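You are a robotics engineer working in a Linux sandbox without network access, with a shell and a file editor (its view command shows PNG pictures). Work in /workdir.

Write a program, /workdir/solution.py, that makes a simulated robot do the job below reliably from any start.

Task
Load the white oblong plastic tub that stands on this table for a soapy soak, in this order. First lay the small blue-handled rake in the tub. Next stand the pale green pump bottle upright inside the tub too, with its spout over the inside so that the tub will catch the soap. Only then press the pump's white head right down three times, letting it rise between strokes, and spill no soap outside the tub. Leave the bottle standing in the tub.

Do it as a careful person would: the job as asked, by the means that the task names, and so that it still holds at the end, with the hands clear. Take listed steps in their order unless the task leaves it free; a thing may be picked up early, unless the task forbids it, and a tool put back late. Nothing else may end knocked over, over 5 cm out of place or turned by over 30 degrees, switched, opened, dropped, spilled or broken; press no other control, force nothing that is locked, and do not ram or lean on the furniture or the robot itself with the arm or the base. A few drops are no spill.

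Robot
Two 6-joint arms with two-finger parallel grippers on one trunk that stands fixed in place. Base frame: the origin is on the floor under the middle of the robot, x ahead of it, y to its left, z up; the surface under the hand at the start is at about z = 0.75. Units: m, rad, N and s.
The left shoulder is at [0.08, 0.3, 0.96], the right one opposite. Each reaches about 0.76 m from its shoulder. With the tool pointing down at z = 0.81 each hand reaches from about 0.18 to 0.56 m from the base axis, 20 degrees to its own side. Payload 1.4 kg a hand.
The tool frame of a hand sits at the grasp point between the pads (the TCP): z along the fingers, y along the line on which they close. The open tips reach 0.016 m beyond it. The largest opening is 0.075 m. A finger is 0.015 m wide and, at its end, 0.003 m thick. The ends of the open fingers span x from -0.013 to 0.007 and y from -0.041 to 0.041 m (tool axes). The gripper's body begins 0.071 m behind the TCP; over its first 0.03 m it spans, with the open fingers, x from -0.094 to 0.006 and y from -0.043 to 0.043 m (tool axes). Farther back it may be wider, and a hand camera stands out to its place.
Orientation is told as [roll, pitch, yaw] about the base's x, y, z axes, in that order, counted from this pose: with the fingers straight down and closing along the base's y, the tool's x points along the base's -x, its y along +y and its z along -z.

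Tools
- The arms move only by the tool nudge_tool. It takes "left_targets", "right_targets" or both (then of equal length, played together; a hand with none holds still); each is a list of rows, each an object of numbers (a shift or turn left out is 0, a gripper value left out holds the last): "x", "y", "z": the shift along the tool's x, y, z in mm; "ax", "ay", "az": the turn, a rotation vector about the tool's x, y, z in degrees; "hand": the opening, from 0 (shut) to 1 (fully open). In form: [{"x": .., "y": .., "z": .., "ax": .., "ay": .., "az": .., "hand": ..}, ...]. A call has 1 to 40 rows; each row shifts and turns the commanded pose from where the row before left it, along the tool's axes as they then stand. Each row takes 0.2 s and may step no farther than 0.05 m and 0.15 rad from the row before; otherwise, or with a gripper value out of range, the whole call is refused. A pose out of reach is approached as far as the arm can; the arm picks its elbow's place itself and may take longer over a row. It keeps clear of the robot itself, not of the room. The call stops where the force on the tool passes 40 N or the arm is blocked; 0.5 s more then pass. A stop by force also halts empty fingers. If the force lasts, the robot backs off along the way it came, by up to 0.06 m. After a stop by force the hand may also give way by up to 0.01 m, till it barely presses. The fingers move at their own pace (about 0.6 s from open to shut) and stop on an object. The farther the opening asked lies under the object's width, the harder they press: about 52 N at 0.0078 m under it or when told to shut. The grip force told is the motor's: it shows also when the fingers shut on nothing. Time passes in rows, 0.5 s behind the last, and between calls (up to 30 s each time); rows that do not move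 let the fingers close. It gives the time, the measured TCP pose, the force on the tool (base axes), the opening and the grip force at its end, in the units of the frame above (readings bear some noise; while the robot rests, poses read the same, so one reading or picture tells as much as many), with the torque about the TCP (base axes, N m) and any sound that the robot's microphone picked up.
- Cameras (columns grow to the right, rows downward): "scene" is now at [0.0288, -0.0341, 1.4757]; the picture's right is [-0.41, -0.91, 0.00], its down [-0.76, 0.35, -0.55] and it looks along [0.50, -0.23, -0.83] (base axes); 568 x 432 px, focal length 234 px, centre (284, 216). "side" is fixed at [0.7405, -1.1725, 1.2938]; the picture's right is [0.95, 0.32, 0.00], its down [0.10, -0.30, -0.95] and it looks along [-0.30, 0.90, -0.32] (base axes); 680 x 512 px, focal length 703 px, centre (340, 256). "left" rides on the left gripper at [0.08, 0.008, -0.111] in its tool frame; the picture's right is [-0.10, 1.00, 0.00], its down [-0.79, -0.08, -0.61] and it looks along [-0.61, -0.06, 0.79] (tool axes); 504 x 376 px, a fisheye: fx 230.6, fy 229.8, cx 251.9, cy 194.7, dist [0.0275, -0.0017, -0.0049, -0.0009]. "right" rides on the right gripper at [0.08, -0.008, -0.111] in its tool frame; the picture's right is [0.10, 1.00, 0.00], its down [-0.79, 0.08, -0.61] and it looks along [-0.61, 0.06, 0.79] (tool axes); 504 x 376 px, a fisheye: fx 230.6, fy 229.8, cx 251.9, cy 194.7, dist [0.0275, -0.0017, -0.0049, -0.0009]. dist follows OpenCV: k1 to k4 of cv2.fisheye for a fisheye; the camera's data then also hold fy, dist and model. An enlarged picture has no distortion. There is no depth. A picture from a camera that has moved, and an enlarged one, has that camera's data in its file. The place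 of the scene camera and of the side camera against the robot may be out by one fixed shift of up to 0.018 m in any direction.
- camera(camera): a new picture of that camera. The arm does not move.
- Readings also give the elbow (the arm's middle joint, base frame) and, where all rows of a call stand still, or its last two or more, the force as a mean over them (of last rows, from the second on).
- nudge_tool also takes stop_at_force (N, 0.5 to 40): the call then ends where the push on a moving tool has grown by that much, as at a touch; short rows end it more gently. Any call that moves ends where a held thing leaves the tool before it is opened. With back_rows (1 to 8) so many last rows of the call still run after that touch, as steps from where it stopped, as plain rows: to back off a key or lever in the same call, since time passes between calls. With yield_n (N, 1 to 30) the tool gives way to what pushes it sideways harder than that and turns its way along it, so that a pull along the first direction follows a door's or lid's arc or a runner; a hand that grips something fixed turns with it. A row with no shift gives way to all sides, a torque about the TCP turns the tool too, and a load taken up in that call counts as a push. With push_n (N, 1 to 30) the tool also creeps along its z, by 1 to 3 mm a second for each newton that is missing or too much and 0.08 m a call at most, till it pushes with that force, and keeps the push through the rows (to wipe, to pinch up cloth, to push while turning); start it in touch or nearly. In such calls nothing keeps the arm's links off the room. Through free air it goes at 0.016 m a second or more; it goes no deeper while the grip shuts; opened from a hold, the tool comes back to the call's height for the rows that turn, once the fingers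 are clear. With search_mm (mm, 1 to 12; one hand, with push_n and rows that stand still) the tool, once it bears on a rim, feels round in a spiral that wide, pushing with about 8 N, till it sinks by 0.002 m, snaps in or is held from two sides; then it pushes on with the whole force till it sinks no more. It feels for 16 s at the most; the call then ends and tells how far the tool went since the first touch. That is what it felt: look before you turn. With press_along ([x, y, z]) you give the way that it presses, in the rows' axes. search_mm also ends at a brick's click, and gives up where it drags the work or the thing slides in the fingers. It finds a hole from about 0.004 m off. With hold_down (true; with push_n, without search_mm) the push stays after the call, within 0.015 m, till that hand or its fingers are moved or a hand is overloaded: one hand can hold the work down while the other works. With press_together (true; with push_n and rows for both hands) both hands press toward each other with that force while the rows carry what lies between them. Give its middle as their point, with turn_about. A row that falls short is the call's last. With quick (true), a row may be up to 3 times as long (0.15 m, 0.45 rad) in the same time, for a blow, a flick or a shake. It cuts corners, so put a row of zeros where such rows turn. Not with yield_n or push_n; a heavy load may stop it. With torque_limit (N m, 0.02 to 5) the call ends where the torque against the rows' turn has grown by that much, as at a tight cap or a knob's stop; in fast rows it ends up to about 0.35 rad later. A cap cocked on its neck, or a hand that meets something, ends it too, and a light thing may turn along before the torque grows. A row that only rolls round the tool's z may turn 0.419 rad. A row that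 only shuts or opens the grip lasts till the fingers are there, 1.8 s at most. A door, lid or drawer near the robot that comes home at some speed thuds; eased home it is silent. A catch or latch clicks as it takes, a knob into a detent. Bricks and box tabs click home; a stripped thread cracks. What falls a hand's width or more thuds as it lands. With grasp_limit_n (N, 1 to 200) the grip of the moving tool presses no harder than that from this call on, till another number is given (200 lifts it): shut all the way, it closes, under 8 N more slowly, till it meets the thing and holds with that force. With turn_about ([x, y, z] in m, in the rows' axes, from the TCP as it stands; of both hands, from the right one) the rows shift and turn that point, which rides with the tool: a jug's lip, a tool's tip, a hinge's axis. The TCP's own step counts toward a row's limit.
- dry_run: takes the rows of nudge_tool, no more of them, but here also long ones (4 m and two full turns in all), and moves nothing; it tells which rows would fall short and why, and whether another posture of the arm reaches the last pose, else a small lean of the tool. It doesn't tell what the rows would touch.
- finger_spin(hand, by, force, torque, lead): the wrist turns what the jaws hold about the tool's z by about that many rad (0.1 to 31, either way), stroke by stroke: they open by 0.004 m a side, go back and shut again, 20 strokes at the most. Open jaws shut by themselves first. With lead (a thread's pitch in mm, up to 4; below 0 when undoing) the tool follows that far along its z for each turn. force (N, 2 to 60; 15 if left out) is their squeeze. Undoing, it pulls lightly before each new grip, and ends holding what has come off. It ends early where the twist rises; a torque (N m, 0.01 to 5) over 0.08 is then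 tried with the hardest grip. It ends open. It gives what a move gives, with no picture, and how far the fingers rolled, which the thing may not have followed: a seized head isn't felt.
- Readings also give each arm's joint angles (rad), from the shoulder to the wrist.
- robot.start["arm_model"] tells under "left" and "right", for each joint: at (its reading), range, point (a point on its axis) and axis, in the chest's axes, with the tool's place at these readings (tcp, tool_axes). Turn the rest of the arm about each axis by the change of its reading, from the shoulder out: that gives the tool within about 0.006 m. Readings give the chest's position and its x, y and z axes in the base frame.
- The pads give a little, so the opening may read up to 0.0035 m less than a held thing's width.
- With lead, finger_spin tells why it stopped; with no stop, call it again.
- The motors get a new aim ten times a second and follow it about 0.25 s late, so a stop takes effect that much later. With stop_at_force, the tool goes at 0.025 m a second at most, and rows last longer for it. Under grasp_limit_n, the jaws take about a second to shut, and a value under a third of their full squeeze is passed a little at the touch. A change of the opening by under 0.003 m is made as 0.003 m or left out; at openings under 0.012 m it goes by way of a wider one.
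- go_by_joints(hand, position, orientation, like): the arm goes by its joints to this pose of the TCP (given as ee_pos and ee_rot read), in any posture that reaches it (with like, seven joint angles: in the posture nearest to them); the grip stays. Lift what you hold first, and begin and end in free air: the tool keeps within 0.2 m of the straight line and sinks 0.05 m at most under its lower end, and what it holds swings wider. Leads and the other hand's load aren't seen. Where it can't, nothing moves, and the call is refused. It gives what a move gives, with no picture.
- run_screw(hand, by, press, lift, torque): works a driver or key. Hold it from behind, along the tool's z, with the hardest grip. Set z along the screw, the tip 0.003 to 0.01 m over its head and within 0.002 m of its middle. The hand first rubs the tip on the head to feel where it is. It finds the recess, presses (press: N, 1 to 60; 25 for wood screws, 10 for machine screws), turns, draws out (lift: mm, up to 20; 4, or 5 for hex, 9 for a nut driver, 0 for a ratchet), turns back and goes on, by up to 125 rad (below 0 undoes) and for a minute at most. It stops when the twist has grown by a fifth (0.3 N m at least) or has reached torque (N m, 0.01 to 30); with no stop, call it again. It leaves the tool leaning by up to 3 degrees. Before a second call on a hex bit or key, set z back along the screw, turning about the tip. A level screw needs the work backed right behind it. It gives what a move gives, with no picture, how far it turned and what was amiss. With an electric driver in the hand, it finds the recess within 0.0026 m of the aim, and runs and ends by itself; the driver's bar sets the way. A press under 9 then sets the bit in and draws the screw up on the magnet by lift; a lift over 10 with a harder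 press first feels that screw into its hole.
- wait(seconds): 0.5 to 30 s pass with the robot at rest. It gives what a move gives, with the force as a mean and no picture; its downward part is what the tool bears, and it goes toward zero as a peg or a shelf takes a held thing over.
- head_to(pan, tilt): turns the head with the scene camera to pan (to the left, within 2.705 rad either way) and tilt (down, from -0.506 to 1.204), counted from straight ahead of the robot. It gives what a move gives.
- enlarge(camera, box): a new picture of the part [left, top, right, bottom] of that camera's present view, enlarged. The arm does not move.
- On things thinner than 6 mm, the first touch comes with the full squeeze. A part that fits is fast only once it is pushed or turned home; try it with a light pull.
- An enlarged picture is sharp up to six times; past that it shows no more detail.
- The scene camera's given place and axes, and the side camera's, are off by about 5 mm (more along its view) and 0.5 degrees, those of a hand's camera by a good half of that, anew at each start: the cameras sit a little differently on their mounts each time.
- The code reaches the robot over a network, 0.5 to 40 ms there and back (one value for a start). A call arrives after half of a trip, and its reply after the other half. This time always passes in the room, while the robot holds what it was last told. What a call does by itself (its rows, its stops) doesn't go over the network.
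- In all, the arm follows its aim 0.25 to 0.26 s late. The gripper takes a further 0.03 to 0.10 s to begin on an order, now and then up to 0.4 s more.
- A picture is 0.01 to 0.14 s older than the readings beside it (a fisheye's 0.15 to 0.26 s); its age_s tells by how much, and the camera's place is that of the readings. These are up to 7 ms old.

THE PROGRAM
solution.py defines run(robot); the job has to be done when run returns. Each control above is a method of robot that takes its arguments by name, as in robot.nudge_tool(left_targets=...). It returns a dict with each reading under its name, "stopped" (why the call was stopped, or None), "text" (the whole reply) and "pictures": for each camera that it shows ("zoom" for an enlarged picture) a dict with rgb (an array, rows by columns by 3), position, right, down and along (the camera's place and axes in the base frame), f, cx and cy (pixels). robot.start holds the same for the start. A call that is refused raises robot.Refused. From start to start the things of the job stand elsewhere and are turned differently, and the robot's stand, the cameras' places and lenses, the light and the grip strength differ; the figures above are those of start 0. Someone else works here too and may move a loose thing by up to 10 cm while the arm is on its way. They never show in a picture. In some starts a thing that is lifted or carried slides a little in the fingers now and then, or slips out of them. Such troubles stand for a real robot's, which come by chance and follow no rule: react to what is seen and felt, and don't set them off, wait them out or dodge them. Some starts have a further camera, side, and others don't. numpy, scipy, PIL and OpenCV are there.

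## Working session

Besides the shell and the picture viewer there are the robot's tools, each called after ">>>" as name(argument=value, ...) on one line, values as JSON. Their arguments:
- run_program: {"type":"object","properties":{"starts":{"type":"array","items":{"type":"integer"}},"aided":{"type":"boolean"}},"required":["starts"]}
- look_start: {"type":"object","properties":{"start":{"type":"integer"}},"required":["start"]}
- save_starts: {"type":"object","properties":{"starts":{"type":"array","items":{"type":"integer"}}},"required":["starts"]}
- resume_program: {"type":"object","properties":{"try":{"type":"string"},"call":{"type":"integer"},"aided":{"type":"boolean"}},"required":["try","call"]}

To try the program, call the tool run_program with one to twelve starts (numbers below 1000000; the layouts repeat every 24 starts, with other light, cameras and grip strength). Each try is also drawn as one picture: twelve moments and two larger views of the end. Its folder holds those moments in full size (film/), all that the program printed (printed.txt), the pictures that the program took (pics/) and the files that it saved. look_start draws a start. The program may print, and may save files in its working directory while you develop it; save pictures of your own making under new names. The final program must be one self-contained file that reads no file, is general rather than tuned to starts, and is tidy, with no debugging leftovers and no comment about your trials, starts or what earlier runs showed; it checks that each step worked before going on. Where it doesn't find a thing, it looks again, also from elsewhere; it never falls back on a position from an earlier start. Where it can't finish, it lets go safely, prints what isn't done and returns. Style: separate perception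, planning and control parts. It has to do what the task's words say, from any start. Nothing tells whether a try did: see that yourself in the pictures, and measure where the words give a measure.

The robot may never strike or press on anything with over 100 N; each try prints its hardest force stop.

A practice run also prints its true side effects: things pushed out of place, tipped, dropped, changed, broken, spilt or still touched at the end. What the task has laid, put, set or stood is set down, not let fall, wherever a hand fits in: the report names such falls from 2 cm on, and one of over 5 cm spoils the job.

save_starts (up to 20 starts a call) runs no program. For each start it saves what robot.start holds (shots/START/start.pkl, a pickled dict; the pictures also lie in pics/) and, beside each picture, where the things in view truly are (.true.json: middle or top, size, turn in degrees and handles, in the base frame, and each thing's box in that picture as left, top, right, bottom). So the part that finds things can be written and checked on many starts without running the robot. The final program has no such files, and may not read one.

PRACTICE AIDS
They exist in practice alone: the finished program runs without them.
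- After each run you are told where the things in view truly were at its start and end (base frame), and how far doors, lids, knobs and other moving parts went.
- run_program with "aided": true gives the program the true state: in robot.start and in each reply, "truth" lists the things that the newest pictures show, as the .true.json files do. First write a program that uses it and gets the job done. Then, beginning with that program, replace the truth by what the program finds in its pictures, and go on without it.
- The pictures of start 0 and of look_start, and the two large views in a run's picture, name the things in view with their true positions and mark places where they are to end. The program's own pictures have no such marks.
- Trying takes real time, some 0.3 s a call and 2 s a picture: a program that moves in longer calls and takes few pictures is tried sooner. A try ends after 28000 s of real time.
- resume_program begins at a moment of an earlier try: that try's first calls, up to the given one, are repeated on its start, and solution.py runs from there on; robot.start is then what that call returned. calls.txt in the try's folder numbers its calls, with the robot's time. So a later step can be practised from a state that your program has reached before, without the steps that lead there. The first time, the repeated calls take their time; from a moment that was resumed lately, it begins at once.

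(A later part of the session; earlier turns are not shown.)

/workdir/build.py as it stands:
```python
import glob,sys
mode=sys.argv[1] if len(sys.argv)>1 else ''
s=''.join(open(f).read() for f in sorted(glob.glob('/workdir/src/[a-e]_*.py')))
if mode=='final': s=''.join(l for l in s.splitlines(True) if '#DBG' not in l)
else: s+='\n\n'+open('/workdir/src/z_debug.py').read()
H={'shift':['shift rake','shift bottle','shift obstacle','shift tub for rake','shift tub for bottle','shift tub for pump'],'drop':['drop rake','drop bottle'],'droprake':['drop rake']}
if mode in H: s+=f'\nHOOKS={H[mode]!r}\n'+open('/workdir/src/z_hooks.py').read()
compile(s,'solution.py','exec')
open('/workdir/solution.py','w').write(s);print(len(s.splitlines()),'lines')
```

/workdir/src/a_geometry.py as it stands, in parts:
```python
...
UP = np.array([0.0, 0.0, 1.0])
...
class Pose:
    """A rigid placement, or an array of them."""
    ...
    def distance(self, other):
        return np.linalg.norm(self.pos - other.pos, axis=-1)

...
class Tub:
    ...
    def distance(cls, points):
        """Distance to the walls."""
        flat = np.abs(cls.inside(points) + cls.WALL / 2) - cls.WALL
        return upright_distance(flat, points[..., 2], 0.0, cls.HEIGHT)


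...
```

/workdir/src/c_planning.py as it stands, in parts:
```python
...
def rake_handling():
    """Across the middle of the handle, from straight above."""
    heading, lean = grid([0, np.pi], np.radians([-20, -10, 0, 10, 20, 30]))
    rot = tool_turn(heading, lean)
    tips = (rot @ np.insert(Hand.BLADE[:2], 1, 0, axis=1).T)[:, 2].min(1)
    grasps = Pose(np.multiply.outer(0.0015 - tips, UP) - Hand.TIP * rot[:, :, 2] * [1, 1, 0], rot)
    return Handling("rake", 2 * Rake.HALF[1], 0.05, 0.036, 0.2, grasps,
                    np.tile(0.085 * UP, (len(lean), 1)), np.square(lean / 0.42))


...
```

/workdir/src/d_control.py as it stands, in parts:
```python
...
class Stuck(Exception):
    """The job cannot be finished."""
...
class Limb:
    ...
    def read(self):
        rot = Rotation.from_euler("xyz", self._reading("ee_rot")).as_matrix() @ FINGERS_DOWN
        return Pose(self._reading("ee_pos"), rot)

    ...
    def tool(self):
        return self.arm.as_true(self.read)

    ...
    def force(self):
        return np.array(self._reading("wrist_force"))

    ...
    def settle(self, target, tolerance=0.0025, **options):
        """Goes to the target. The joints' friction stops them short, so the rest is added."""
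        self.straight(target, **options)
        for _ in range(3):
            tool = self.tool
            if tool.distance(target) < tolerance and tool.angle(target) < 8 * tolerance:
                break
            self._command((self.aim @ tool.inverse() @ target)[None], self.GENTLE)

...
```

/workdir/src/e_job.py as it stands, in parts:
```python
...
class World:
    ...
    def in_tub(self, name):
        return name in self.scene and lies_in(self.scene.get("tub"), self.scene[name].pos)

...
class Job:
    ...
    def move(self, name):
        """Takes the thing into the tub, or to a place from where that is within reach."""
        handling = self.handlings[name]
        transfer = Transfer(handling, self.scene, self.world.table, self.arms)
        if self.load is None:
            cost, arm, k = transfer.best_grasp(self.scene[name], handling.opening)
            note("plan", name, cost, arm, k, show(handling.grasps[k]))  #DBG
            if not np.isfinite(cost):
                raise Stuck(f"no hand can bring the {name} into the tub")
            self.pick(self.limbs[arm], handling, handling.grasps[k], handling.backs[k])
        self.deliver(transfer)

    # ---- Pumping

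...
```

```bash
cd /workdir && cat fits.py | head -30; python fits.py 018_start5:46 018_start14:21
```

```text
from dev import *
import sys
def load(run): return pickle.load(open(f'runs/{run}/log.pkl','rb'))
def view_of(l):
    v=View.__new__(View);vars(v).update(l['view']);v.pose=Pose(*l['cam']);v.rgb=l['rgb'].astype(np.float32)+0.5;v.grey=v.rgb.mean(2);v.usable=l['usable'].astype(np.float32);return v
def fit_of(l): return None if l['pose'] is None else Fit(Pose(*l['pose']),Edges(**l['edges']))
if __name__=='__main__':
    ims=[];lab=[]
    for a in sys.argv[1:]:
        run,ns=a.split(':');L=load(run)
        for n in map(int,ns.split(',')):
            ls=[l for l in L if l['kind']=='fit' and l['n']==n]
            ims.append(draw(view_of(ls[0]),[fit_of(l) for l in ls],1.5 if ls[0]['rgb'].shape[1]<520 else 756/ls[0]['rgb'].shape[1]));lab.append(f'{run} {n}')
    mont(ims,'v/a.png',2 if len(ims)<5 else 3,1 if len(ims)<5 else 0.7,lab)
```

View /workdir/v/a.png

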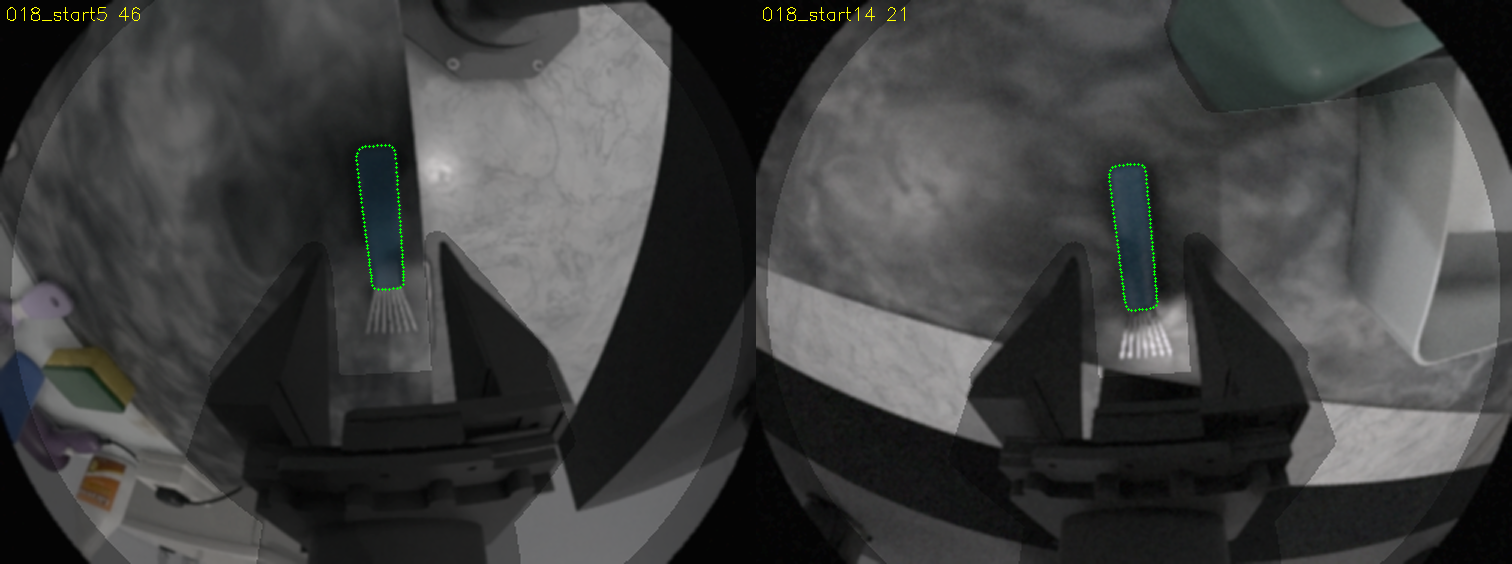

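```bash
cd /workdir && python - <<'E'
import re
def sub(f,a,b):
    s=open(f).read(); assert s.count(a)==1,(f,a,s.count(a)); open(f,'w').write(s.replace(a,b))
sub('src/c_planning.py','np.multiply.outer(0.0015 - tips, UP)','np.multiply.outer(0.004 - tips, UP)')
sub('src/d_control.py','''            tool = self.tool
            if tool.distance(target) < tolerance and''','''            tool = self.tool
            if self.force[2] > 4.0:  # Something bears the tips, which are to stay just clear of it.
                target = Pose([*target.pos[:2], tool.pos[2] + 0.003], target.rot)
            if tool.distance(target) < tolerance and''')
sub('src/e_job.py','''            if not np.isfinite(cost):
                raise Stuck(f"no hand can bring the {name} into the tub")
''','''            if not np.isfinite(cost):
                if name in self.set_down or not self.world.in_tub(name):
                    raise Stuck(f"no hand can bring the {name} to its place")
                print(f"The {name} is left where it has come to rest in the tub.")
                return self.set_down.add(name)
''')
E
python build.py
```

```text
1887 lines
```

>>> run_program(starts=[206,134,230,207,208,209,210,211,212,213,214,215])

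```text
start 206: the program ran to its end; ended at 168 s after 133 calls; force stops 0; side effects: none; picture: runs/019_start206/film.png
truly, at the start (base frame, m): brush-cleaning rake middle [0.289, 0.098, 0.757], turned -161.0 degrees; soaking tub top [0.418, -0.138, 0.753], turned 110.0 degrees; refill pump bottle middle [0.426, 0.074, 0.813], turned 137.0 degrees; refill bottle's pump middle [0.434, 0.082, 0.909], slid to -0.0 (shut 0.0, open 0.013); soaking tub middle [0.418, -0.138, 0.787], turned 110.0 degrees; sponge middle [0.55, 0.4, 0.766]; old toothbrush middle [0.56, 0.165, 0.758], turned -10.0 degrees; lilac hairbrush middle [0.606, 0.31, 0.764], turned 3.0 degrees; top left table drawer middle [0.406, 0.436, 0.619], slid to 0.0 (shut 0.0, open 0.344); top right table drawer middle [0.406, -0.444, 0.619], slid to 0.0 (shut 0.0, open 0.344); mint hairbrush middle [0.676, -0.348, 0.764], turned 6.0 degrees; plastic cup middle [0.705, 0.4, 0.8], turned -90.0 degrees; flat hair tangle middle [0.717, -0.345, 0.782]; pink hairbrush middle [0.679, -0.468, 0.764], turned -5.0 degrees; round hair tangle middle [0.756, -0.338, 0.782]; hair dryer plug middle [0.578, 0.625, 0.791], turned -90.0 degrees
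truly, at the end (base frame, m): brush-cleaning rake middle [0.43, -0.177, 0.761], turned 107.0 degrees; soaking tub top [0.418, -0.138, 0.753], turned 110.0 degrees; refill pump bottle middle [0.396, -0.07, 0.817], turned 20.0 degrees; refill bottle's pump middle [0.4, -0.081, 0.913], slid to -0.0 (shut 0.0, open 0.013); hair dryer plug middle [0.578, 0.625, 0.791], turned -90.0 degrees; sponge middle [0.55, 0.4, 0.766]; top right table drawer middle [0.406, -0.444, 0.619], slid to 0.0 (shut 0.0, open 0.344); top left table drawer middle [0.406, 0.436, 0.619], slid to 0.0 (shut 0.0, open 0.344); spray bottle trigger middle [0.703, 0.645, 0.975], turned to -0.0 degrees (shut 0.0, open 20.0)
truly, parts that move: refill bottle's pump slides from 0 (shut) to 13 (open) mm: -0 at the start, -0 to 13 on the way, -0 at the end; top left table drawer slides from 0 (shut) to 344 (open) mm: 0 at the start, 0 to 0 on the way, 0 at the end; top right table drawer slides from 0 (shut) to 344 (open) mm: 0 at the start, 0 to 0 on the way, 0 at the end; spray bottle trigger turns from 0 (shut) to 20 (open) degrees: -0 at the start, -0 to -0 on the way, -0 at the end; centre table drawer slides from 0 (shut) to 344 (open) mm: 0 at the start, 0 to 0 on the way, 0 at the end
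Done: rake and bottle are in the tub, and the pump was pressed three times.

start 134: the program ran to its end; ended at 620 s after 428 calls; force stops 0; side effects: soak tub was pushed out of place; picture: runs/019_start134/film.png
truly, at the start (base frame, m): brush-cleaning rake middle [0.289, 0.098, 0.757], turned -161.0 degrees; soaking tub top [0.418, -0.138, 0.753], turned 110.0 degrees; refill pump bottle middle [0.426, 0.074, 0.813], turned 137.0 degrees; refill bottle's pump middle [0.434, 0.082, 0.909], slid to -0.0 (shut 0.0, open 0.013); soaking tub middle [0.418, -0.138, 0.787], turned 110.0 degrees; sponge middle [0.55, 0.4, 0.766]; old toothbrush middle [0.56, 0.165, 0.758], turned -10.0 degrees; lilac hairbrush middle [0.606, 0.31, 0.764], turned 3.0 degrees; top left table drawer middle [0.406, 0.436, 0.619], slid to 0.0 (shut 0.0, open 0.344); top right table drawer middle [0.406, -0.444, 0.619], slid to 0.0 (shut 0.0, open 0.344); mint hairbrush middle [0.676, -0.348, 0.764], turned 6.0 degrees; plastic cup middle [0.705, 0.4, 0.8], turned -90.0 degrees; flat hair tangle middle [0.717, -0.345, 0.782]; pink hairbrush middle [0.679, -0.468, 0.764], turned -5.0 degrees; round hair tangle middle [0.756, -0.338, 0.782]; hair dryer plug middle [0.578, 0.625, 0.791], turned -90.0 degrees
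truly, at the end (base frame, m): brush-cleaning rake middle [0.429, -0.474, 0.794], turned 101.0 degrees; soaking tub top [0.418, -0.3, 0.753], turned 104.0 degrees; refill pump bottle middle [0.426, 0.074, 0.813], turned 137.0 degrees; refill bottle's pump middle [0.434, 0.082, 0.909], slid to -0.0 (shut 0.0, open 0.013); soaking tub middle [0.418, -0.3, 0.787], turned 104.0 degrees; hair dryer plug middle [0.578, 0.625, 0.791], turned -90.0 degrees; sponge middle [0.55, 0.4, 0.766]; top right table drawer middle [0.406, -0.444, 0.619], slid to 0.0 (shut 0.0, open 0.344); top left table drawer middle [0.406, 0.436, 0.619], slid to 0.0 (shut 0.0, open 0.344)
truly, parts that move: refill bottle's pump slides from 0 (shut) to 13 (open) mm: -0 at the start, -0 to -0 on the way, -0 at the end; top left table drawer slides from 0 (shut) to 344 (open) mm: 0 at the start, 0 to 0 on the way, 0 at the end; top right table drawer slides from 0 (shut) to 344 (open) mm: 0 at the start, 0 to 0 on the way, 0 at the end; spray bottle trigger turns from 0 (shut) to 20 (open) degrees: -0 at the start, -0 to -0 on the way, -0 at the end; centre table drawer slides from 0 (shut) to 344 (open) mm: 0 at the start, 0 to 0 on the way, 0 at the end; middle right table drawer slides from 0 (shut) to 344 (open) mm: 0 at the start, 0 to 0 on the way, 0 at the end
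Looking again: something is under the rake.
Looking again: something is under the rake.
Looking again: something is under the rake.
Looking again: something is under the rake.
Looking again: something is under the rake.
Looking again: something is under the rake.
Looking again: something is under the rake.
Looking again: something is under the rake.
Looking again: the rake is not where it was.
Looking again: the rake is not where it was.
Looking again: the rake is not where it was.
Looking again: the rake is not where it was.
Looking again: the rake is not where it was.
Looking again: the rake is not where it was.
Looking again: the rake is not where it was.
Looking again: the rake is not where it was.
Looking again: the rake is not where it was.
Looking again: the rake is not where it was.
Looking again: the rake is not where it was.
Looking again: the rake is not where it was.
Looking again: the rake is not where it was.
Looking again: the rake is not where it was.
Looking again: the rake is not where it was.
Looking again: the rake points the other way.
Stopped: too much has gone amiss. Not done: lay the rake in the tub; stand the bottle in the tub; press the pump (0 of 3 strokes made).

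start 230: the program ran to its end; ended at 164 s after 132 calls; force stops 0; side effects: none; picture: runs/019_start230/film.png
truly, at the start (base frame, m): brush-cleaning rake middle [0.289, 0.098, 0.757], turned -161.0 degrees; soaking tub top [0.418, -0.138, 0.753], turned 110.0 degrees; refill pump bottle middle [0.426, 0.074, 0.813], turned 137.0 degrees; refill bottle's pump middle [0.434, 0.082, 0.909], slid to -0.0 (shut 0.0, open 0.013); soaking tub middle [0.418, -0.138, 0.787], turned 110.0 degrees; sponge middle [0.55, 0.4, 0.766]; old toothbrush middle [0.56, 0.165, 0.758], turned -10.0 degrees; lilac hairbrush middle [0.606, 0.31, 0.764], turned 3.0 degrees; top left table drawer middle [0.406, 0.436, 0.619], slid to 0.0 (shut 0.0, open 0.344); top right table drawer middle [0.406, -0.444, 0.619], slid to 0.0 (shut 0.0, open 0.344); mint hairbrush middle [0.676, -0.348, 0.764], turned 6.0 degrees; plastic cup middle [0.705, 0.4, 0.8], turned -90.0 degrees; flat hair tangle middle [0.717, -0.345, 0.782]; pink hairbrush middle [0.679, -0.468, 0.764], turned -5.0 degrees; round hair tangle middle [0.756, -0.338, 0.782]; long hair tangle middle [0.724, -0.467, 0.782]
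truly, at the end (base frame, m): brush-cleaning rake middle [0.4, -0.112, 0.761], turned -57.0 degrees; soaking tub top [0.418, -0.138, 0.753], turned 110.0 degrees; refill pump bottle middle [0.435, -0.22, 0.817], turned -172.0 degrees; refill bottle's pump middle [0.434, -0.209, 0.913], slid to -0.0 (shut 0.0, open 0.013); hair dryer plug middle [0.578, 0.625, 0.791], turned -90.0 degrees; sponge middle [0.55, 0.4, 0.766]; top left table drawer middle [0.406, 0.436, 0.619], slid to 0.0 (shut 0.0, open 0.344); top right table drawer middle [0.406, -0.444, 0.619], slid to 0.0 (shut 0.0, open 0.344); spray bottle trigger middle [0.703, 0.645, 0.975], turned to -0.0 degrees (shut 0.0, open 20.0)
truly, parts that move: refill bottle's pump slides from 0 (shut) to 13 (open) mm: -0 at the start, -0 to 13 on the way, -0 at the end; top left table drawer slides from 0 (shut) to 344 (open) mm: 0 at the start, 0 to 0 on the way, 0 at the end; top right table drawer slides from 0 (shut) to 344 (open) mm: 0 at the start, 0 to 0 on the way, 0 at the end; spray bottle trigger turns from 0 (shut) to 20 (open) degrees: -0 at the start, -0 to -0 on the way, -0 at the end; centre table drawer slides from 0 (shut) to 344 (open) mm: 0 at the start, 0 to 0 on the way, 0 at the end
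Done: rake and bottle are in the tub, and the pump was pressed three times.

start 207: the program ran to its end; ended at 169 s after 136 calls; force stops 0; side effects: none; picture: runs/019_start207/film.png
truly, at the start (base frame, m): brush-cleaning rake middle [0.357, 0.047, 0.757], turned -57.0 degrees; soaking tub top [0.49, -0.155, 0.753], turned -7.0 degrees; refill pump bottle middle [0.509, 0.025, 0.813], turned 91.0 degrees; refill bottle's pump middle [0.52, 0.025, 0.909], slid to -0.0 (shut 0.0, open 0.013); soaking tub middle [0.49, -0.155, 0.787], turned -7.0 degrees; sponge middle [0.65, 0.35, 0.766]; top left table drawer middle [0.506, 0.386, 0.619], slid to 0.0 (shut 0.0, open 0.344); old toothbrush middle [0.66, 0.115, 0.758], turned -10.0 degrees; top right table drawer middle [0.506, -0.494, 0.619], slid to 0.0 (shut 0.0, open 0.344); lilac hairbrush middle [0.706, 0.26, 0.764], turned 3.0 degrees; centre table drawer middle [0.506, -0.055, 0.618], slid to 0.0 (shut 0.0, open 0.344); hair dryer plug middle [0.678, 0.575, 0.791], turned -90.0 degrees; plastic cup middle [0.805, 0.35, 0.8], turned -90.0 degrees; mint hairbrush middle [0.776, -0.398, 0.764], turned 6.0 degrees
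truly, at the end (base frame, m): brush-cleaning rake middle [0.53, -0.175, 0.761], turned -7.0 degrees; soaking tub top [0.49, -0.155, 0.753], turned -7.0 degrees; refill pump bottle middle [0.422, -0.145, 0.817], turned 82.0 degrees; refill bottle's pump middle [0.433, -0.146, 0.913], slid to -0.0 (shut 0.0, open 0.013); top right table drawer middle [0.506, -0.494, 0.619], slid to 0.0 (shut 0.0, open 0.344); hair dryer plug middle [0.678, 0.575, 0.791], turned -90.0 degrees; top left table drawer middle [0.506, 0.386, 0.619], slid to 0.0 (shut 0.0, open 0.344)
truly, parts that move: refill bottle's pump slides from 0 (shut) to 13 (open) mm: -0 at the start, -0 to 13 on the way, -0 at the end; top left table drawer slides from 0 (shut) to 344 (open) mm: 0 at the start, 0 to 0 on the way, 0 at the end; top right table drawer slides from 0 (shut) to 344 (open) mm: 0 at the start, 0 to 0 on the way, 0 at the end; centre table drawer slides from 0 (shut) to 344 (open) mm: 0 at the start, 0 to 0 on the way, 0 at the end
Done: rake and bottle are in the tub, and the pump was pressed three times.

start 208: the program ran to its end; ended at 219 s after 170 calls; force stops 0; side effects: none; picture: runs/019_start208/film.png
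truly, at the start (base frame, m): brush-cleaning rake middle [0.325, 0.199, 0.757], turned -152.0 degrees; soaking tub top [0.434, -0.145, 0.753], turned 46.0 degrees; refill pump bottle middle [0.442, 0.087, 0.813], turned -155.0 degrees; refill bottle's pump middle [0.437, 0.097, 0.909], slid to -0.0 (shut 0.0, open 0.013); soaking tub middle [0.434, -0.145, 0.787], turned 46.0 degrees; sponge middle [0.6, 0.4, 0.766]; old toothbrush middle [0.61, 0.165, 0.758], turned -10.0 degrees; lilac hairbrush middle [0.656, 0.31, 0.764], turned 3.0 degrees; top left table drawer middle [0.456, 0.436, 0.619], slid to 0.0 (shut 0.0, open 0.344); top right table drawer middle [0.456, -0.444, 0.619], slid to 0.0 (shut 0.0, open 0.344); mint hairbrush middle [0.726, -0.348, 0.764], turned 6.0 degrees; plastic cup middle [0.755, 0.4, 0.8], turned -90.0 degrees; flat hair tangle middle [0.767, -0.345, 0.782]; centre table drawer middle [0.456, -0.005, 0.618], slid to 0.0 (shut 0.0, open 0.344); pink hairbrush middle [0.729, -0.468, 0.764], turned -5.0 degrees; hair dryer plug middle [0.628, 0.625, 0.791], turned -90.0 degrees
truly, at the end (base frame, m): brush-cleaning rake middle [0.458, -0.113, 0.761], turned 46.0 degrees; soaking tub top [0.43, -0.141, 0.753], turned 46.0 degrees; refill pump bottle middle [0.385, -0.191, 0.817], turned 136.0 degrees; refill bottle's pump middle [0.393, -0.183, 0.913], slid to -0.0 (shut 0.0, open 0.013); top right table drawer middle [0.456, -0.444, 0.619], slid to 0.0 (shut 0.0, open 0.344); sponge middle [0.6, 0.4, 0.766]; top left table drawer middle [0.456, 0.436, 0.619], slid to 0.0 (shut 0.0, open 0.344); hair dryer plug middle [0.628, 0.625, 0.791], turned -90.0 degrees; soaking tub middle [0.43, -0.141, 0.787], turned 46.0 degrees
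truly, parts that move: refill bottle's pump slides from 0 (shut) to 13 (open) mm: -0 at the start, -0 to 13 on the way, -0 at the end; top left table drawer slides from 0 (shut) to 344 (open) mm: 0 at the start, 0 to 0 on the way, 0 at the end; top right table drawer slides from 0 (shut) to 344 (open) mm: 0 at the start, 0 to 0 on the way, 0 at the end; centre table drawer slides from 0 (shut) to 344 (open) mm: 0 at the start, 0 to 0 on the way, 0 at the end; middle left table drawer slides from 0 (shut) to 344 (open) mm: 0 at the start, 0 to 0 on the way, 0 at the end; table cupboard door turns from 0 (shut) to 105 (open) degrees: 0 at the start, 0 to 0 on the way, 0 at the end; middle right table drawer slides from 0 (shut) to 344 (open) mm: 0 at the start, 0 to 0 on the way, 0 at the end
Done: rake and bottle are in the tub, and the pump was pressed three times.

start 209: the program ran to its end; ended at 259 s after 210 calls; force stops 0; side effects: none; picture: runs/019_start209/film.png
truly, at the start (base frame, m): brush-cleaning rake middle [0.361, 0.07, 0.757], turned -178.0 degrees; soaking tub top [0.449, -0.283, 0.753], turned -180.0 degrees; refill pump bottle middle [0.484, -0.003, 0.813], turned 152.0 degrees; refill bottle's pump middle [0.489, 0.007, 0.909], slid to -0.0 (shut 0.0, open 0.013); soaking tub middle [0.449, -0.283, 0.787], turned -180.0 degrees; sponge middle [0.6, 0.35, 0.766]; top left table drawer middle [0.456, 0.386, 0.619], slid to 0.0 (shut 0.0, open 0.344); old toothbrush middle [0.61, 0.115, 0.758], turned -10.0 degrees; lilac hairbrush middle [0.656, 0.26, 0.764], turned 3.0 degrees; top right table drawer middle [0.456, -0.494, 0.619], slid to 0.0 (shut 0.0, open 0.344); centre table drawer middle [0.456, -0.055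, 0.618], slid to 0.0 (shut 0.0, open 0.344); hair dryer plug middle [0.628, 0.575, 0.791], turned -90.0 degrees; plastic cup middle [0.755, 0.35, 0.8], turned -90.0 degrees; mint hairbrush middle [0.726, -0.398, 0.764], turned 6.0 degrees; flat hair tangle middle [0.767, -0.395, 0.782]; pink hairbrush middle [0.729, -0.518, 0.764], turned -5.0 degrees
truly, at the end (base frame, m): brush-cleaning rake middle [0.478, -0.299, 0.761], turned 168.0 degrees; soaking tub top [0.449, -0.283, 0.753], turned -180.0 degrees; refill pump bottle middle [0.364, -0.272, 0.817], turned 90.0 degrees; refill bottle's pump middle [0.375, -0.272, 0.913], slid to -0.0 (shut 0.0, open 0.013); soaking tub middle [0.449, -0.283, 0.787], turned -180.0 degrees; hair dryer plug middle [0.628, 0.575, 0.791], turned -90.0 degrees; top right table drawer middle [0.456, -0.494, 0.619], slid to 0.0 (shut 0.0, open 0.344); sponge middle [0.6, 0.35, 0.766]; top left table drawer middle [0.456, 0.386, 0.619], slid to 0.0 (shut 0.0, open 0.344)
truly, parts that move: refill bottle's pump slides from 0 (shut) to 13 (open) mm: -0 at the start, -0 to 13 on the way, -0 at the end; top left table drawer slides from 0 (shut) to 344 (open) mm: 0 at the start, 0 to 0 on the way, 0 at the end; top right table drawer slides from 0 (shut) to 344 (open) mm: 0 at the start, 0 to 0 on the way, 0 at the end; centre table drawer slides from 0 (shut) to 344 (open) mm: 0 at the start, 0 to 0 on the way, 0 at the end; middle right table drawer slides from 0 (shut) to 344 (open) mm: 0 at the start, 0 to 0 on the way, 0 at the end
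Looking again: the right arm was stopped: stopped in row 5 (right hand): the held thing left the tool; the commanded pose is now the measured one.
Looking again: the bottle has slipped out of the fingers.
Looking again: the right arm was stopped: stopped in row 7 (right hand): the held thing left the tool; the commanded pose is now the measured one.
Looking again: the bottle has slipped out of the fingers.
Looking again: the bottle has slid in the fingers.
Done: rake and bottle are in the tub, and the pump was pressed three times.

start 210: the program ran to its end; ended at 254 s after 205 calls; force stops 0; side effects: none; picture: runs/019_start210/film.png
truly, at the start (base frame, m): brush-cleaning rake middle [0.345, 0.174, 0.757], turned 105.0 degrees; soaking tub top [0.412, -0.158, 0.753], turned 27.0 degrees; refill pump bottle middle [0.417, 0.028, 0.813], turned 35.0 degrees; refill bottle's pump middle [0.423, 0.019, 0.909], slid to -0.0 (shut 0.0, open 0.013); soaking tub middle [0.412, -0.158, 0.787], turned 27.0 degrees; sponge middle [0.55, 0.4, 0.766]; old toothbrush middle [0.56, 0.165, 0.758], turned -10.0 degrees; lilac hairbrush middle [0.606, 0.31, 0.764], turned 3.0 degrees; top left table drawer middle [0.406, 0.436, 0.619], slid to 0.0 (shut 0.0, open 0.344); top right table drawer middle [0.406, -0.444, 0.619], slid to 0.0 (shut 0.0, open 0.344); mint hairbrush middle [0.676, -0.348, 0.764], turned 6.0 degrees; plastic cup middle [0.705, 0.4, 0.8], turned -90.0 degrees; flat hair tangle middle [0.717, -0.345, 0.782]; pink hairbrush middle [0.679, -0.468, 0.764], turned -5.0 degrees; round hair tangle middle [0.756, -0.338, 0.782]; long hair tangle middle [0.724, -0.467, 0.782]
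truly, at the end (base frame, m): brush-cleaning rake middle [0.451, -0.139, 0.761], turned 27.0 degrees; soaking tub top [0.411, -0.156, 0.753], turned 27.0 degrees; refill pump bottle middle [0.347, -0.189, 0.817], turned 117.0 degrees; refill bottle's pump middle [0.357, -0.184, 0.913], slid to -0.0 (shut 0.0, open 0.013); sponge middle [0.55, 0.4, 0.766]; hair dryer plug middle [0.578, 0.625, 0.791], turned -90.0 degrees; top right table drawer middle [0.406, -0.444, 0.619], slid to 0.0 (shut 0.0, open 0.344); top left table drawer middle [0.406, 0.436, 0.619], slid to 0.0 (shut 0.0, open 0.344); soaking tub middle [0.411, -0.156, 0.787], turned 27.0 degrees
truly, parts that move: refill bottle's pump slides from 0 (shut) to 13 (open) mm: -0 at the start, -0 to 13 on the way, -0 at the end; top left table drawer slides from 0 (shut) to 344 (open) mm: 0 at the start, 0 to 0 on the way, 0 at the end; top right table drawer slides from 0 (shut) to 344 (open) mm: 0 at the start, 0 to 0 on the way, 0 at the end; spray bottle trigger turns from 0 (shut) to 20 (open) degrees: -0 at the start, -0 to -0 on the way, -0 at the end; centre table drawer slides from 0 (shut) to 344 (open) mm: 0 at the start, 0 to 0 on the way, 0 at the end; middle left table drawer slides from 0 (shut) to 344 (open) mm: 0 at the start, 0 to 0 on the way, 0 at the end
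Done: rake and bottle are in the tub, and the pump was pressed three times.

start 211: the program ran to its end; ended at 219 s after 172 calls; force stops 0; side effects: none; picture: runs/019_start211/film.png
truly, at the start (base frame, m): brush-cleaning rake middle [0.351, 0.122, 0.757], turned -22.0 degrees; soaking tub top [0.461, -0.145, 0.753], turned 179.0 degrees; refill pump bottle middle [0.495, 0.03, 0.813], turned -4.0 degrees; refill bottle's pump middle [0.494, 0.019, 0.909], slid to -0.0 (shut 0.0, open 0.013); soaking tub middle [0.461, -0.145, 0.787], turned 179.0 degrees; sponge middle [0.6, 0.4, 0.766]; old toothbrush middle [0.61, 0.165, 0.758], turned -10.0 degrees; lilac hairbrush middle [0.656, 0.31, 0.764], turned 3.0 degrees; top left table drawer middle [0.456, 0.436, 0.619], slid to 0.0 (shut 0.0, open 0.344); top right table drawer middle [0.456, -0.444, 0.619], slid to 0.0 (shut 0.0, open 0.344); mint hairbrush middle [0.726, -0.348, 0.764], turned 6.0 degrees; plastic cup middle [0.755, 0.4, 0.8], turned -90.0 degrees; flat hair tangle middle [0.767, -0.345, 0.782]; centre table drawer middle [0.456, -0.005, 0.618], slid to 0.0 (shut 0.0, open 0.344); pink hairbrush middle [0.729, -0.468, 0.764], turned -5.0 degrees; hair dryer plug middle [0.628, 0.625, 0.791], turned -90.0 degrees
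truly, at the end (base frame, m): brush-cleaning rake middle [0.504, -0.146, 0.761], turned -1.0 degrees; soaking tub top [0.461, -0.145, 0.753], turned 179.0 degrees; refill pump bottle middle [0.39, -0.132, 0.817], turned 64.0 degrees; refill bottle's pump middle [0.4, -0.137, 0.913], slid to -0.0 (shut 0.0, open 0.013); top right table drawer middle [0.456, -0.444, 0.619], slid to 0.0 (shut 0.0, open 0.344); sponge middle [0.6, 0.4, 0.766]; top left table drawer middle [0.456, 0.436, 0.619], slid to 0.0 (shut 0.0, open 0.344); hair dryer plug middle [0.628, 0.625, 0.791], turned -90.0 degrees
truly, parts that move: refill bottle's pump slides from 0 (shut) to 13 (open) mm: -0 at the start, -0 to 13 on the way, -0 at the end; top left table drawer slides from 0 (shut) to 344 (open) mm: 0 at the start, 0 to 0 on the way, 0 at the end; top right table drawer slides from 0 (shut) to 344 (open) mm: 0 at the start, 0 to 0 on the way, 0 at the end; centre table drawer slides from 0 (shut) to 344 (open) mm: 0 at the start, 0 to 0 on the way, 0 at the end; table cupboard door turns from 0 (shut) to 105 (open) degrees: 0 at the start, 0 to 0 on the way, 0 at the end
Done: rake and bottle are in the tub, and the pump was pressed three times.

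start 212: the program ran to its end; ended at 263 s after 214 calls; force stops 0; side effects: none; picture: runs/019_start212/film.png
truly, at the start (base frame, m): brush-cleaning rake middle [0.433, 0.248, 0.757], turned -18.0 degrees; soaking tub top [0.435, -0.117, 0.753], turned -158.0 degrees; refill pump bottle middle [0.402, 0.141, 0.813], turned -117.0 degrees; refill bottle's pump middle [0.392, 0.146, 0.909], slid to -0.0 (shut 0.0, open 0.013); soaking tub middle [0.435, -0.117, 0.787], turned -158.0 degrees; old toothbrush middle [0.61, 0.215, 0.758], turned -10.0 degrees; sponge middle [0.6, 0.45, 0.766]; top right table drawer middle [0.456, -0.394, 0.619], slid to 0.0 (shut 0.0, open 0.344); lilac hairbrush middle [0.656, 0.36, 0.764], turned 3.0 degrees; top left table drawer middle [0.456, 0.486, 0.619], slid to 0.0 (shut 0.0, open 0.344); mint hairbrush middle [0.726, -0.298, 0.764], turned 6.0 degrees; centre table drawer middle [0.456, 0.045, 0.618], slid to 0.0 (shut 0.0, open 0.344); flat hair tangle middle [0.767, -0.295, 0.782]; pink hairbrush middle [0.729, -0.418, 0.764], turned -5.0 degrees; plastic cup middle [0.755, 0.45, 0.8], turned -90.0 degrees; long hair tangle middle [0.774, -0.417, 0.782]
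truly, at the end (base frame, m): brush-cleaning rake middle [0.478, -0.102, 0.761], turned 23.0 degrees; soaking tub top [0.435, -0.118, 0.753], turned -158.0 degrees; refill pump bottle middle [0.37, -0.146, 0.817], turned 111.0 degrees; refill bottle's pump middle [0.38, -0.142, 0.913], slid to -0.0 (shut 0.0, open 0.013); sponge middle [0.6, 0.45, 0.766]; top left table drawer middle [0.456, 0.486, 0.619], slid to 0.0 (shut 0.0, open 0.344); hair dryer plug middle [0.628, 0.675, 0.791], turned -90.0 degrees; top right table drawer middle [0.456, -0.394, 0.619], slid to 0.0 (shut 0.0, open 0.344)
truly, parts that move: refill bottle's pump slides from 0 (shut) to 13 (open) mm: -0 at the start, -0 to 13 on the way, -0 at the end; top right table drawer slides from 0 (shut) to 344 (open) mm: 0 at the start, 0 to 0 on the way, 0 at the end; top left table drawer slides from 0 (shut) to 344 (open) mm: 0 at the start, 0 to 0 on the way, 0 at the end; centre table drawer slides from 0 (shut) to 344 (open) mm: 0 at the start, 0 to 0 on the way, 0 at the end; middle left table drawer slides from 0 (shut) to 344 (open) mm: 0 at the start, 0 to 0 on the way, 0 at the end; table cupboard door turns from 0 (shut) to 105 (open) degrees: 0 at the start, 0 to 0 on the way, 0 at the end; middle right table drawer slides from 0 (shut) to 344 (open) mm: 0 at the start, 0 to 0 on the way, 0 at the end
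Done: rake and bottle are in the tub, and the pump was pressed three times.

start 213: the program ran to its end; ended at 214 s after 173 calls; force stops 0; side effects: none; picture: runs/019_start213/film.png
truly, at the start (base frame, m): brush-cleaning rake middle [0.312, 0.169, 0.757], turned -96.0 degrees; soaking tub top [0.442, -0.122, 0.753], turned 142.0 degrees; refill pump bottle middle [0.401, 0.089, 0.813], turned 95.0 degrees; refill bottle's pump middle [0.412, 0.09, 0.909], slid to -0.0 (shut 0.0, open 0.013); soaking tub middle [0.442, -0.122, 0.787], turned 142.0 degrees; old toothbrush middle [0.61, 0.215, 0.758], turned -10.0 degrees; sponge middle [0.6, 0.45, 0.766]; top right table drawer middle [0.456, -0.394, 0.619], slid to 0.0 (shut 0.0, open 0.344); lilac hairbrush middle [0.656, 0.36, 0.764], turned 3.0 degrees; top left table drawer middle [0.456, 0.486, 0.619], slid to 0.0 (shut 0.0, open 0.344); mint hairbrush middle [0.726, -0.298, 0.764], turned 6.0 degrees; centre table drawer middle [0.456, 0.045, 0.618], slid to 0.0 (shut 0.0, open 0.344); flat hair tangle middle [0.767, -0.295, 0.782]; pink hairbrush middle [0.729, -0.418, 0.764], turned -5.0 degrees; plastic cup middle [0.755, 0.45, 0.8], turned -90.0 degrees; long hair tangle middle [0.774, -0.417, 0.782]
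truly, at the end (base frame, m): brush-cleaning rake middle [0.403, -0.102, 0.761], turned -62.0 degrees; soaking tub top [0.442, -0.122, 0.753], turned 142.0 degrees; refill pump bottle middle [0.489, -0.176, 0.817], turned -128.0 degrees; refill bottle's pump middle [0.48, -0.169, 0.913], slid to -0.0 (shut 0.0, open 0.013); sponge middle [0.6, 0.45, 0.766]; top left table drawer middle [0.456, 0.486, 0.619], slid to 0.0 (shut 0.0, open 0.344); top right table drawer middle [0.456, -0.394, 0.619], slid to 0.0 (shut 0.0, open 0.344); hair dryer plug middle [0.628, 0.675, 0.791], turned -90.0 degrees
truly, parts that move: refill bottle's pump slides from 0 (shut) to 13 (open) mm: -0 at the start, -0 to 13 on the way, -0 at the end; top right table drawer slides from 0 (shut) to 344 (open) mm: 0 at the start, 0 to 0 on the way, 0 at the end; top left table drawer slides from 0 (shut) to 344 (open) mm: 0 at the start, 0 to 0 on the way, 0 at the end; centre table drawer slides from 0 (shut) to 344 (open) mm: 0 at the start, 0 to 0 on the way, 0 at the end
Done: rake and bottle are in the tub, and the pump was pressed three times.

start 214: the program ran to its end; ended at 260 s after 204 calls; force stops 0; side effects: none; picture: runs/019_start214/film.png
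truly, at the start (base frame, m): brush-cleaning rake middle [0.343, 0.275, 0.757], turned 91.0 degrees; soaking tub top [0.466, -0.088, 0.753], turned -1.0 degrees; refill pump bottle middle [0.503, 0.099, 0.813], turned -22.0 degrees; refill bottle's pump middle [0.499, 0.089, 0.909], slid to -0.0 (shut 0.0, open 0.013); soaking tub middle [0.466, -0.088, 0.787], turned -1.0 degrees; old toothbrush middle [0.61, 0.215, 0.758], turned -10.0 degrees; sponge middle [0.6, 0.45, 0.766]; top right table drawer middle [0.456, -0.394, 0.619], slid to 0.0 (shut 0.0, open 0.344); lilac hairbrush middle [0.656, 0.36, 0.764], turned 3.0 degrees; top left table drawer middle [0.456, 0.486, 0.619], slid to 0.0 (shut 0.0, open 0.344); mint hairbrush middle [0.726, -0.298, 0.764], turned 6.0 degrees; centre table drawer middle [0.456, 0.045, 0.618], slid to 0.0 (shut 0.0, open 0.344); flat hair tangle middle [0.767, -0.295, 0.782]; pink hairbrush middle [0.729, -0.418, 0.764], turned -5.0 degrees; plastic cup middle [0.755, 0.45, 0.8], turned -90.0 degrees; long hair tangle middle [0.774, -0.417, 0.782]
truly, at the end (base frame, m): brush-cleaning rake middle [0.509, -0.094, 0.761], turned -1.0 degrees; soaking tub top [0.466, -0.092, 0.753], turned -2.0 degrees; refill pump bottle middle [0.394, -0.09, 0.817], turned 88.0 degrees; refill bottle's pump middle [0.405, -0.091, 0.913], slid to -0.0 (shut 0.0, open 0.013); sponge middle [0.6, 0.45, 0.766]; top left table drawer middle [0.456, 0.486, 0.619], slid to 0.0 (shut 0.0, open 0.344); top right table drawer middle [0.456, -0.394, 0.619], slid to 0.0 (shut 0.0, open 0.344); hair dryer plug middle [0.628, 0.675, 0.791], turned -90.0 degrees
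truly, parts that move: refill bottle's pump slides from 0 (shut) to 13 (open) mm: -0 at the start, -0 to 13 on the way, -0 at the end; top right table drawer slides from 0 (shut) to 344 (open) mm: 0 at the start, 0 to 0 on the way, 0 at the end; top left table drawer slides from 0 (shut) to 344 (open) mm: 0 at the start, 0 to 0 on the way, 0 at the end; centre table drawer slides from 0 (shut) to 344 (open) mm: 0 at the start, 0 to 0 on the way, 0 at the end; middle left table drawer slides from 0 (shut) to 344 (open) mm: 0 at the start, 0 to 0 on the way, 0 at the end; table cupboard door turns from 0 (shut) to 105 (open) degrees: 0 at the start, 0 to 0 on the way, 0 at the end
Done: rake and bottle are in the tub, and the pump was pressed three times.

start 215: the program ran to its end; ended at 198 s after 156 calls; force stops 0; side effects: none; picture: runs/019_start215/film.png
truly, at the start (base frame, m): brush-cleaning rake middle [0.44, 0.26, 0.757], turned 2.0 degrees; soaking tub top [0.436, -0.067, 0.753], turned -1.0 degrees; refill pump bottle middle [0.433, 0.119, 0.813], turned 118.0 degrees; refill bottle's pump middle [0.443, 0.124, 0.909], slid to -0.0 (shut 0.0, open 0.013); sponge middle [0.6, 0.4, 0.766]; soaking tub middle [0.436, -0.067, 0.787], turned -1.0 degrees; old toothbrush middle [0.61, 0.165, 0.758], turned -10.0 degrees; lilac hairbrush middle [0.656, 0.31, 0.764], turned 3.0 degrees; top left table drawer middle [0.456, 0.436, 0.619], slid to 0.0 (shut 0.0, open 0.344); top right table drawer middle [0.456, -0.444, 0.619], slid to 0.0 (shut 0.0, open 0.344); mint hairbrush middle [0.726, -0.348, 0.764], turned 6.0 degrees; plastic cup middle [0.755, 0.4, 0.8], turned -90.0 degrees; flat hair tangle middle [0.767, -0.345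, 0.782]; pink hairbrush middle [0.729, -0.468, 0.764], turned -5.0 degrees; centre table drawer middle [0.456, -0.005, 0.618], slid to 0.0 (shut 0.0, open 0.344); hair dryer plug middle [0.628, 0.625, 0.791], turned -90.0 degrees
truly, at the end (base frame, m): brush-cleaning rake middle [0.466, -0.075, 0.761], turned -25.0 degrees; refill pump bottle middle [0.352, -0.054, 0.817], turned 90.0 degrees; refill bottle's pump middle [0.363, -0.054, 0.913], slid to -0.0 (shut 0.0, open 0.013); top right table drawer middle [0.456, -0.444, 0.619], slid to 0.0 (shut 0.0, open 0.344); sponge middle [0.6, 0.4, 0.766]; top left table drawer middle [0.456, 0.436, 0.619], slid to 0.0 (shut 0.0, open 0.344); hair dryer plug middle [0.628, 0.625, 0.791], turned -90.0 degrees
truly, parts that move: refill bottle's pump slides from 0 (shut) to 13 (open) mm: -0 at the start, -0 to 13 on the way, -0 at the end; top left table drawer slides from 0 (shut) to 344 (open) mm: 0 at the start, 0 to 0 on the way, 0 at the end; top right table drawer slides from 0 (shut) to 344 (open) mm: 0 at the start, 0 to 0 on the way, 0 at the end; centre table drawer slides from 0 (shut) to 344 (open) mm: 0 at the start, 0 to 0 on the way, 0 at the end; middle left table drawer slides from 0 (shut) to 344 (open) mm: 0 at the start, 0 to 0 on the way, 0 at the end
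Looking again: the left arm was stopped: stopped in row 4 (left hand): the held thing left the tool; the commanded pose is now the measured one.
Looking again: the bottle has slipped out of the fingers.
Done: rake and bottle are in the tub, and the pump was pressed three times.
```

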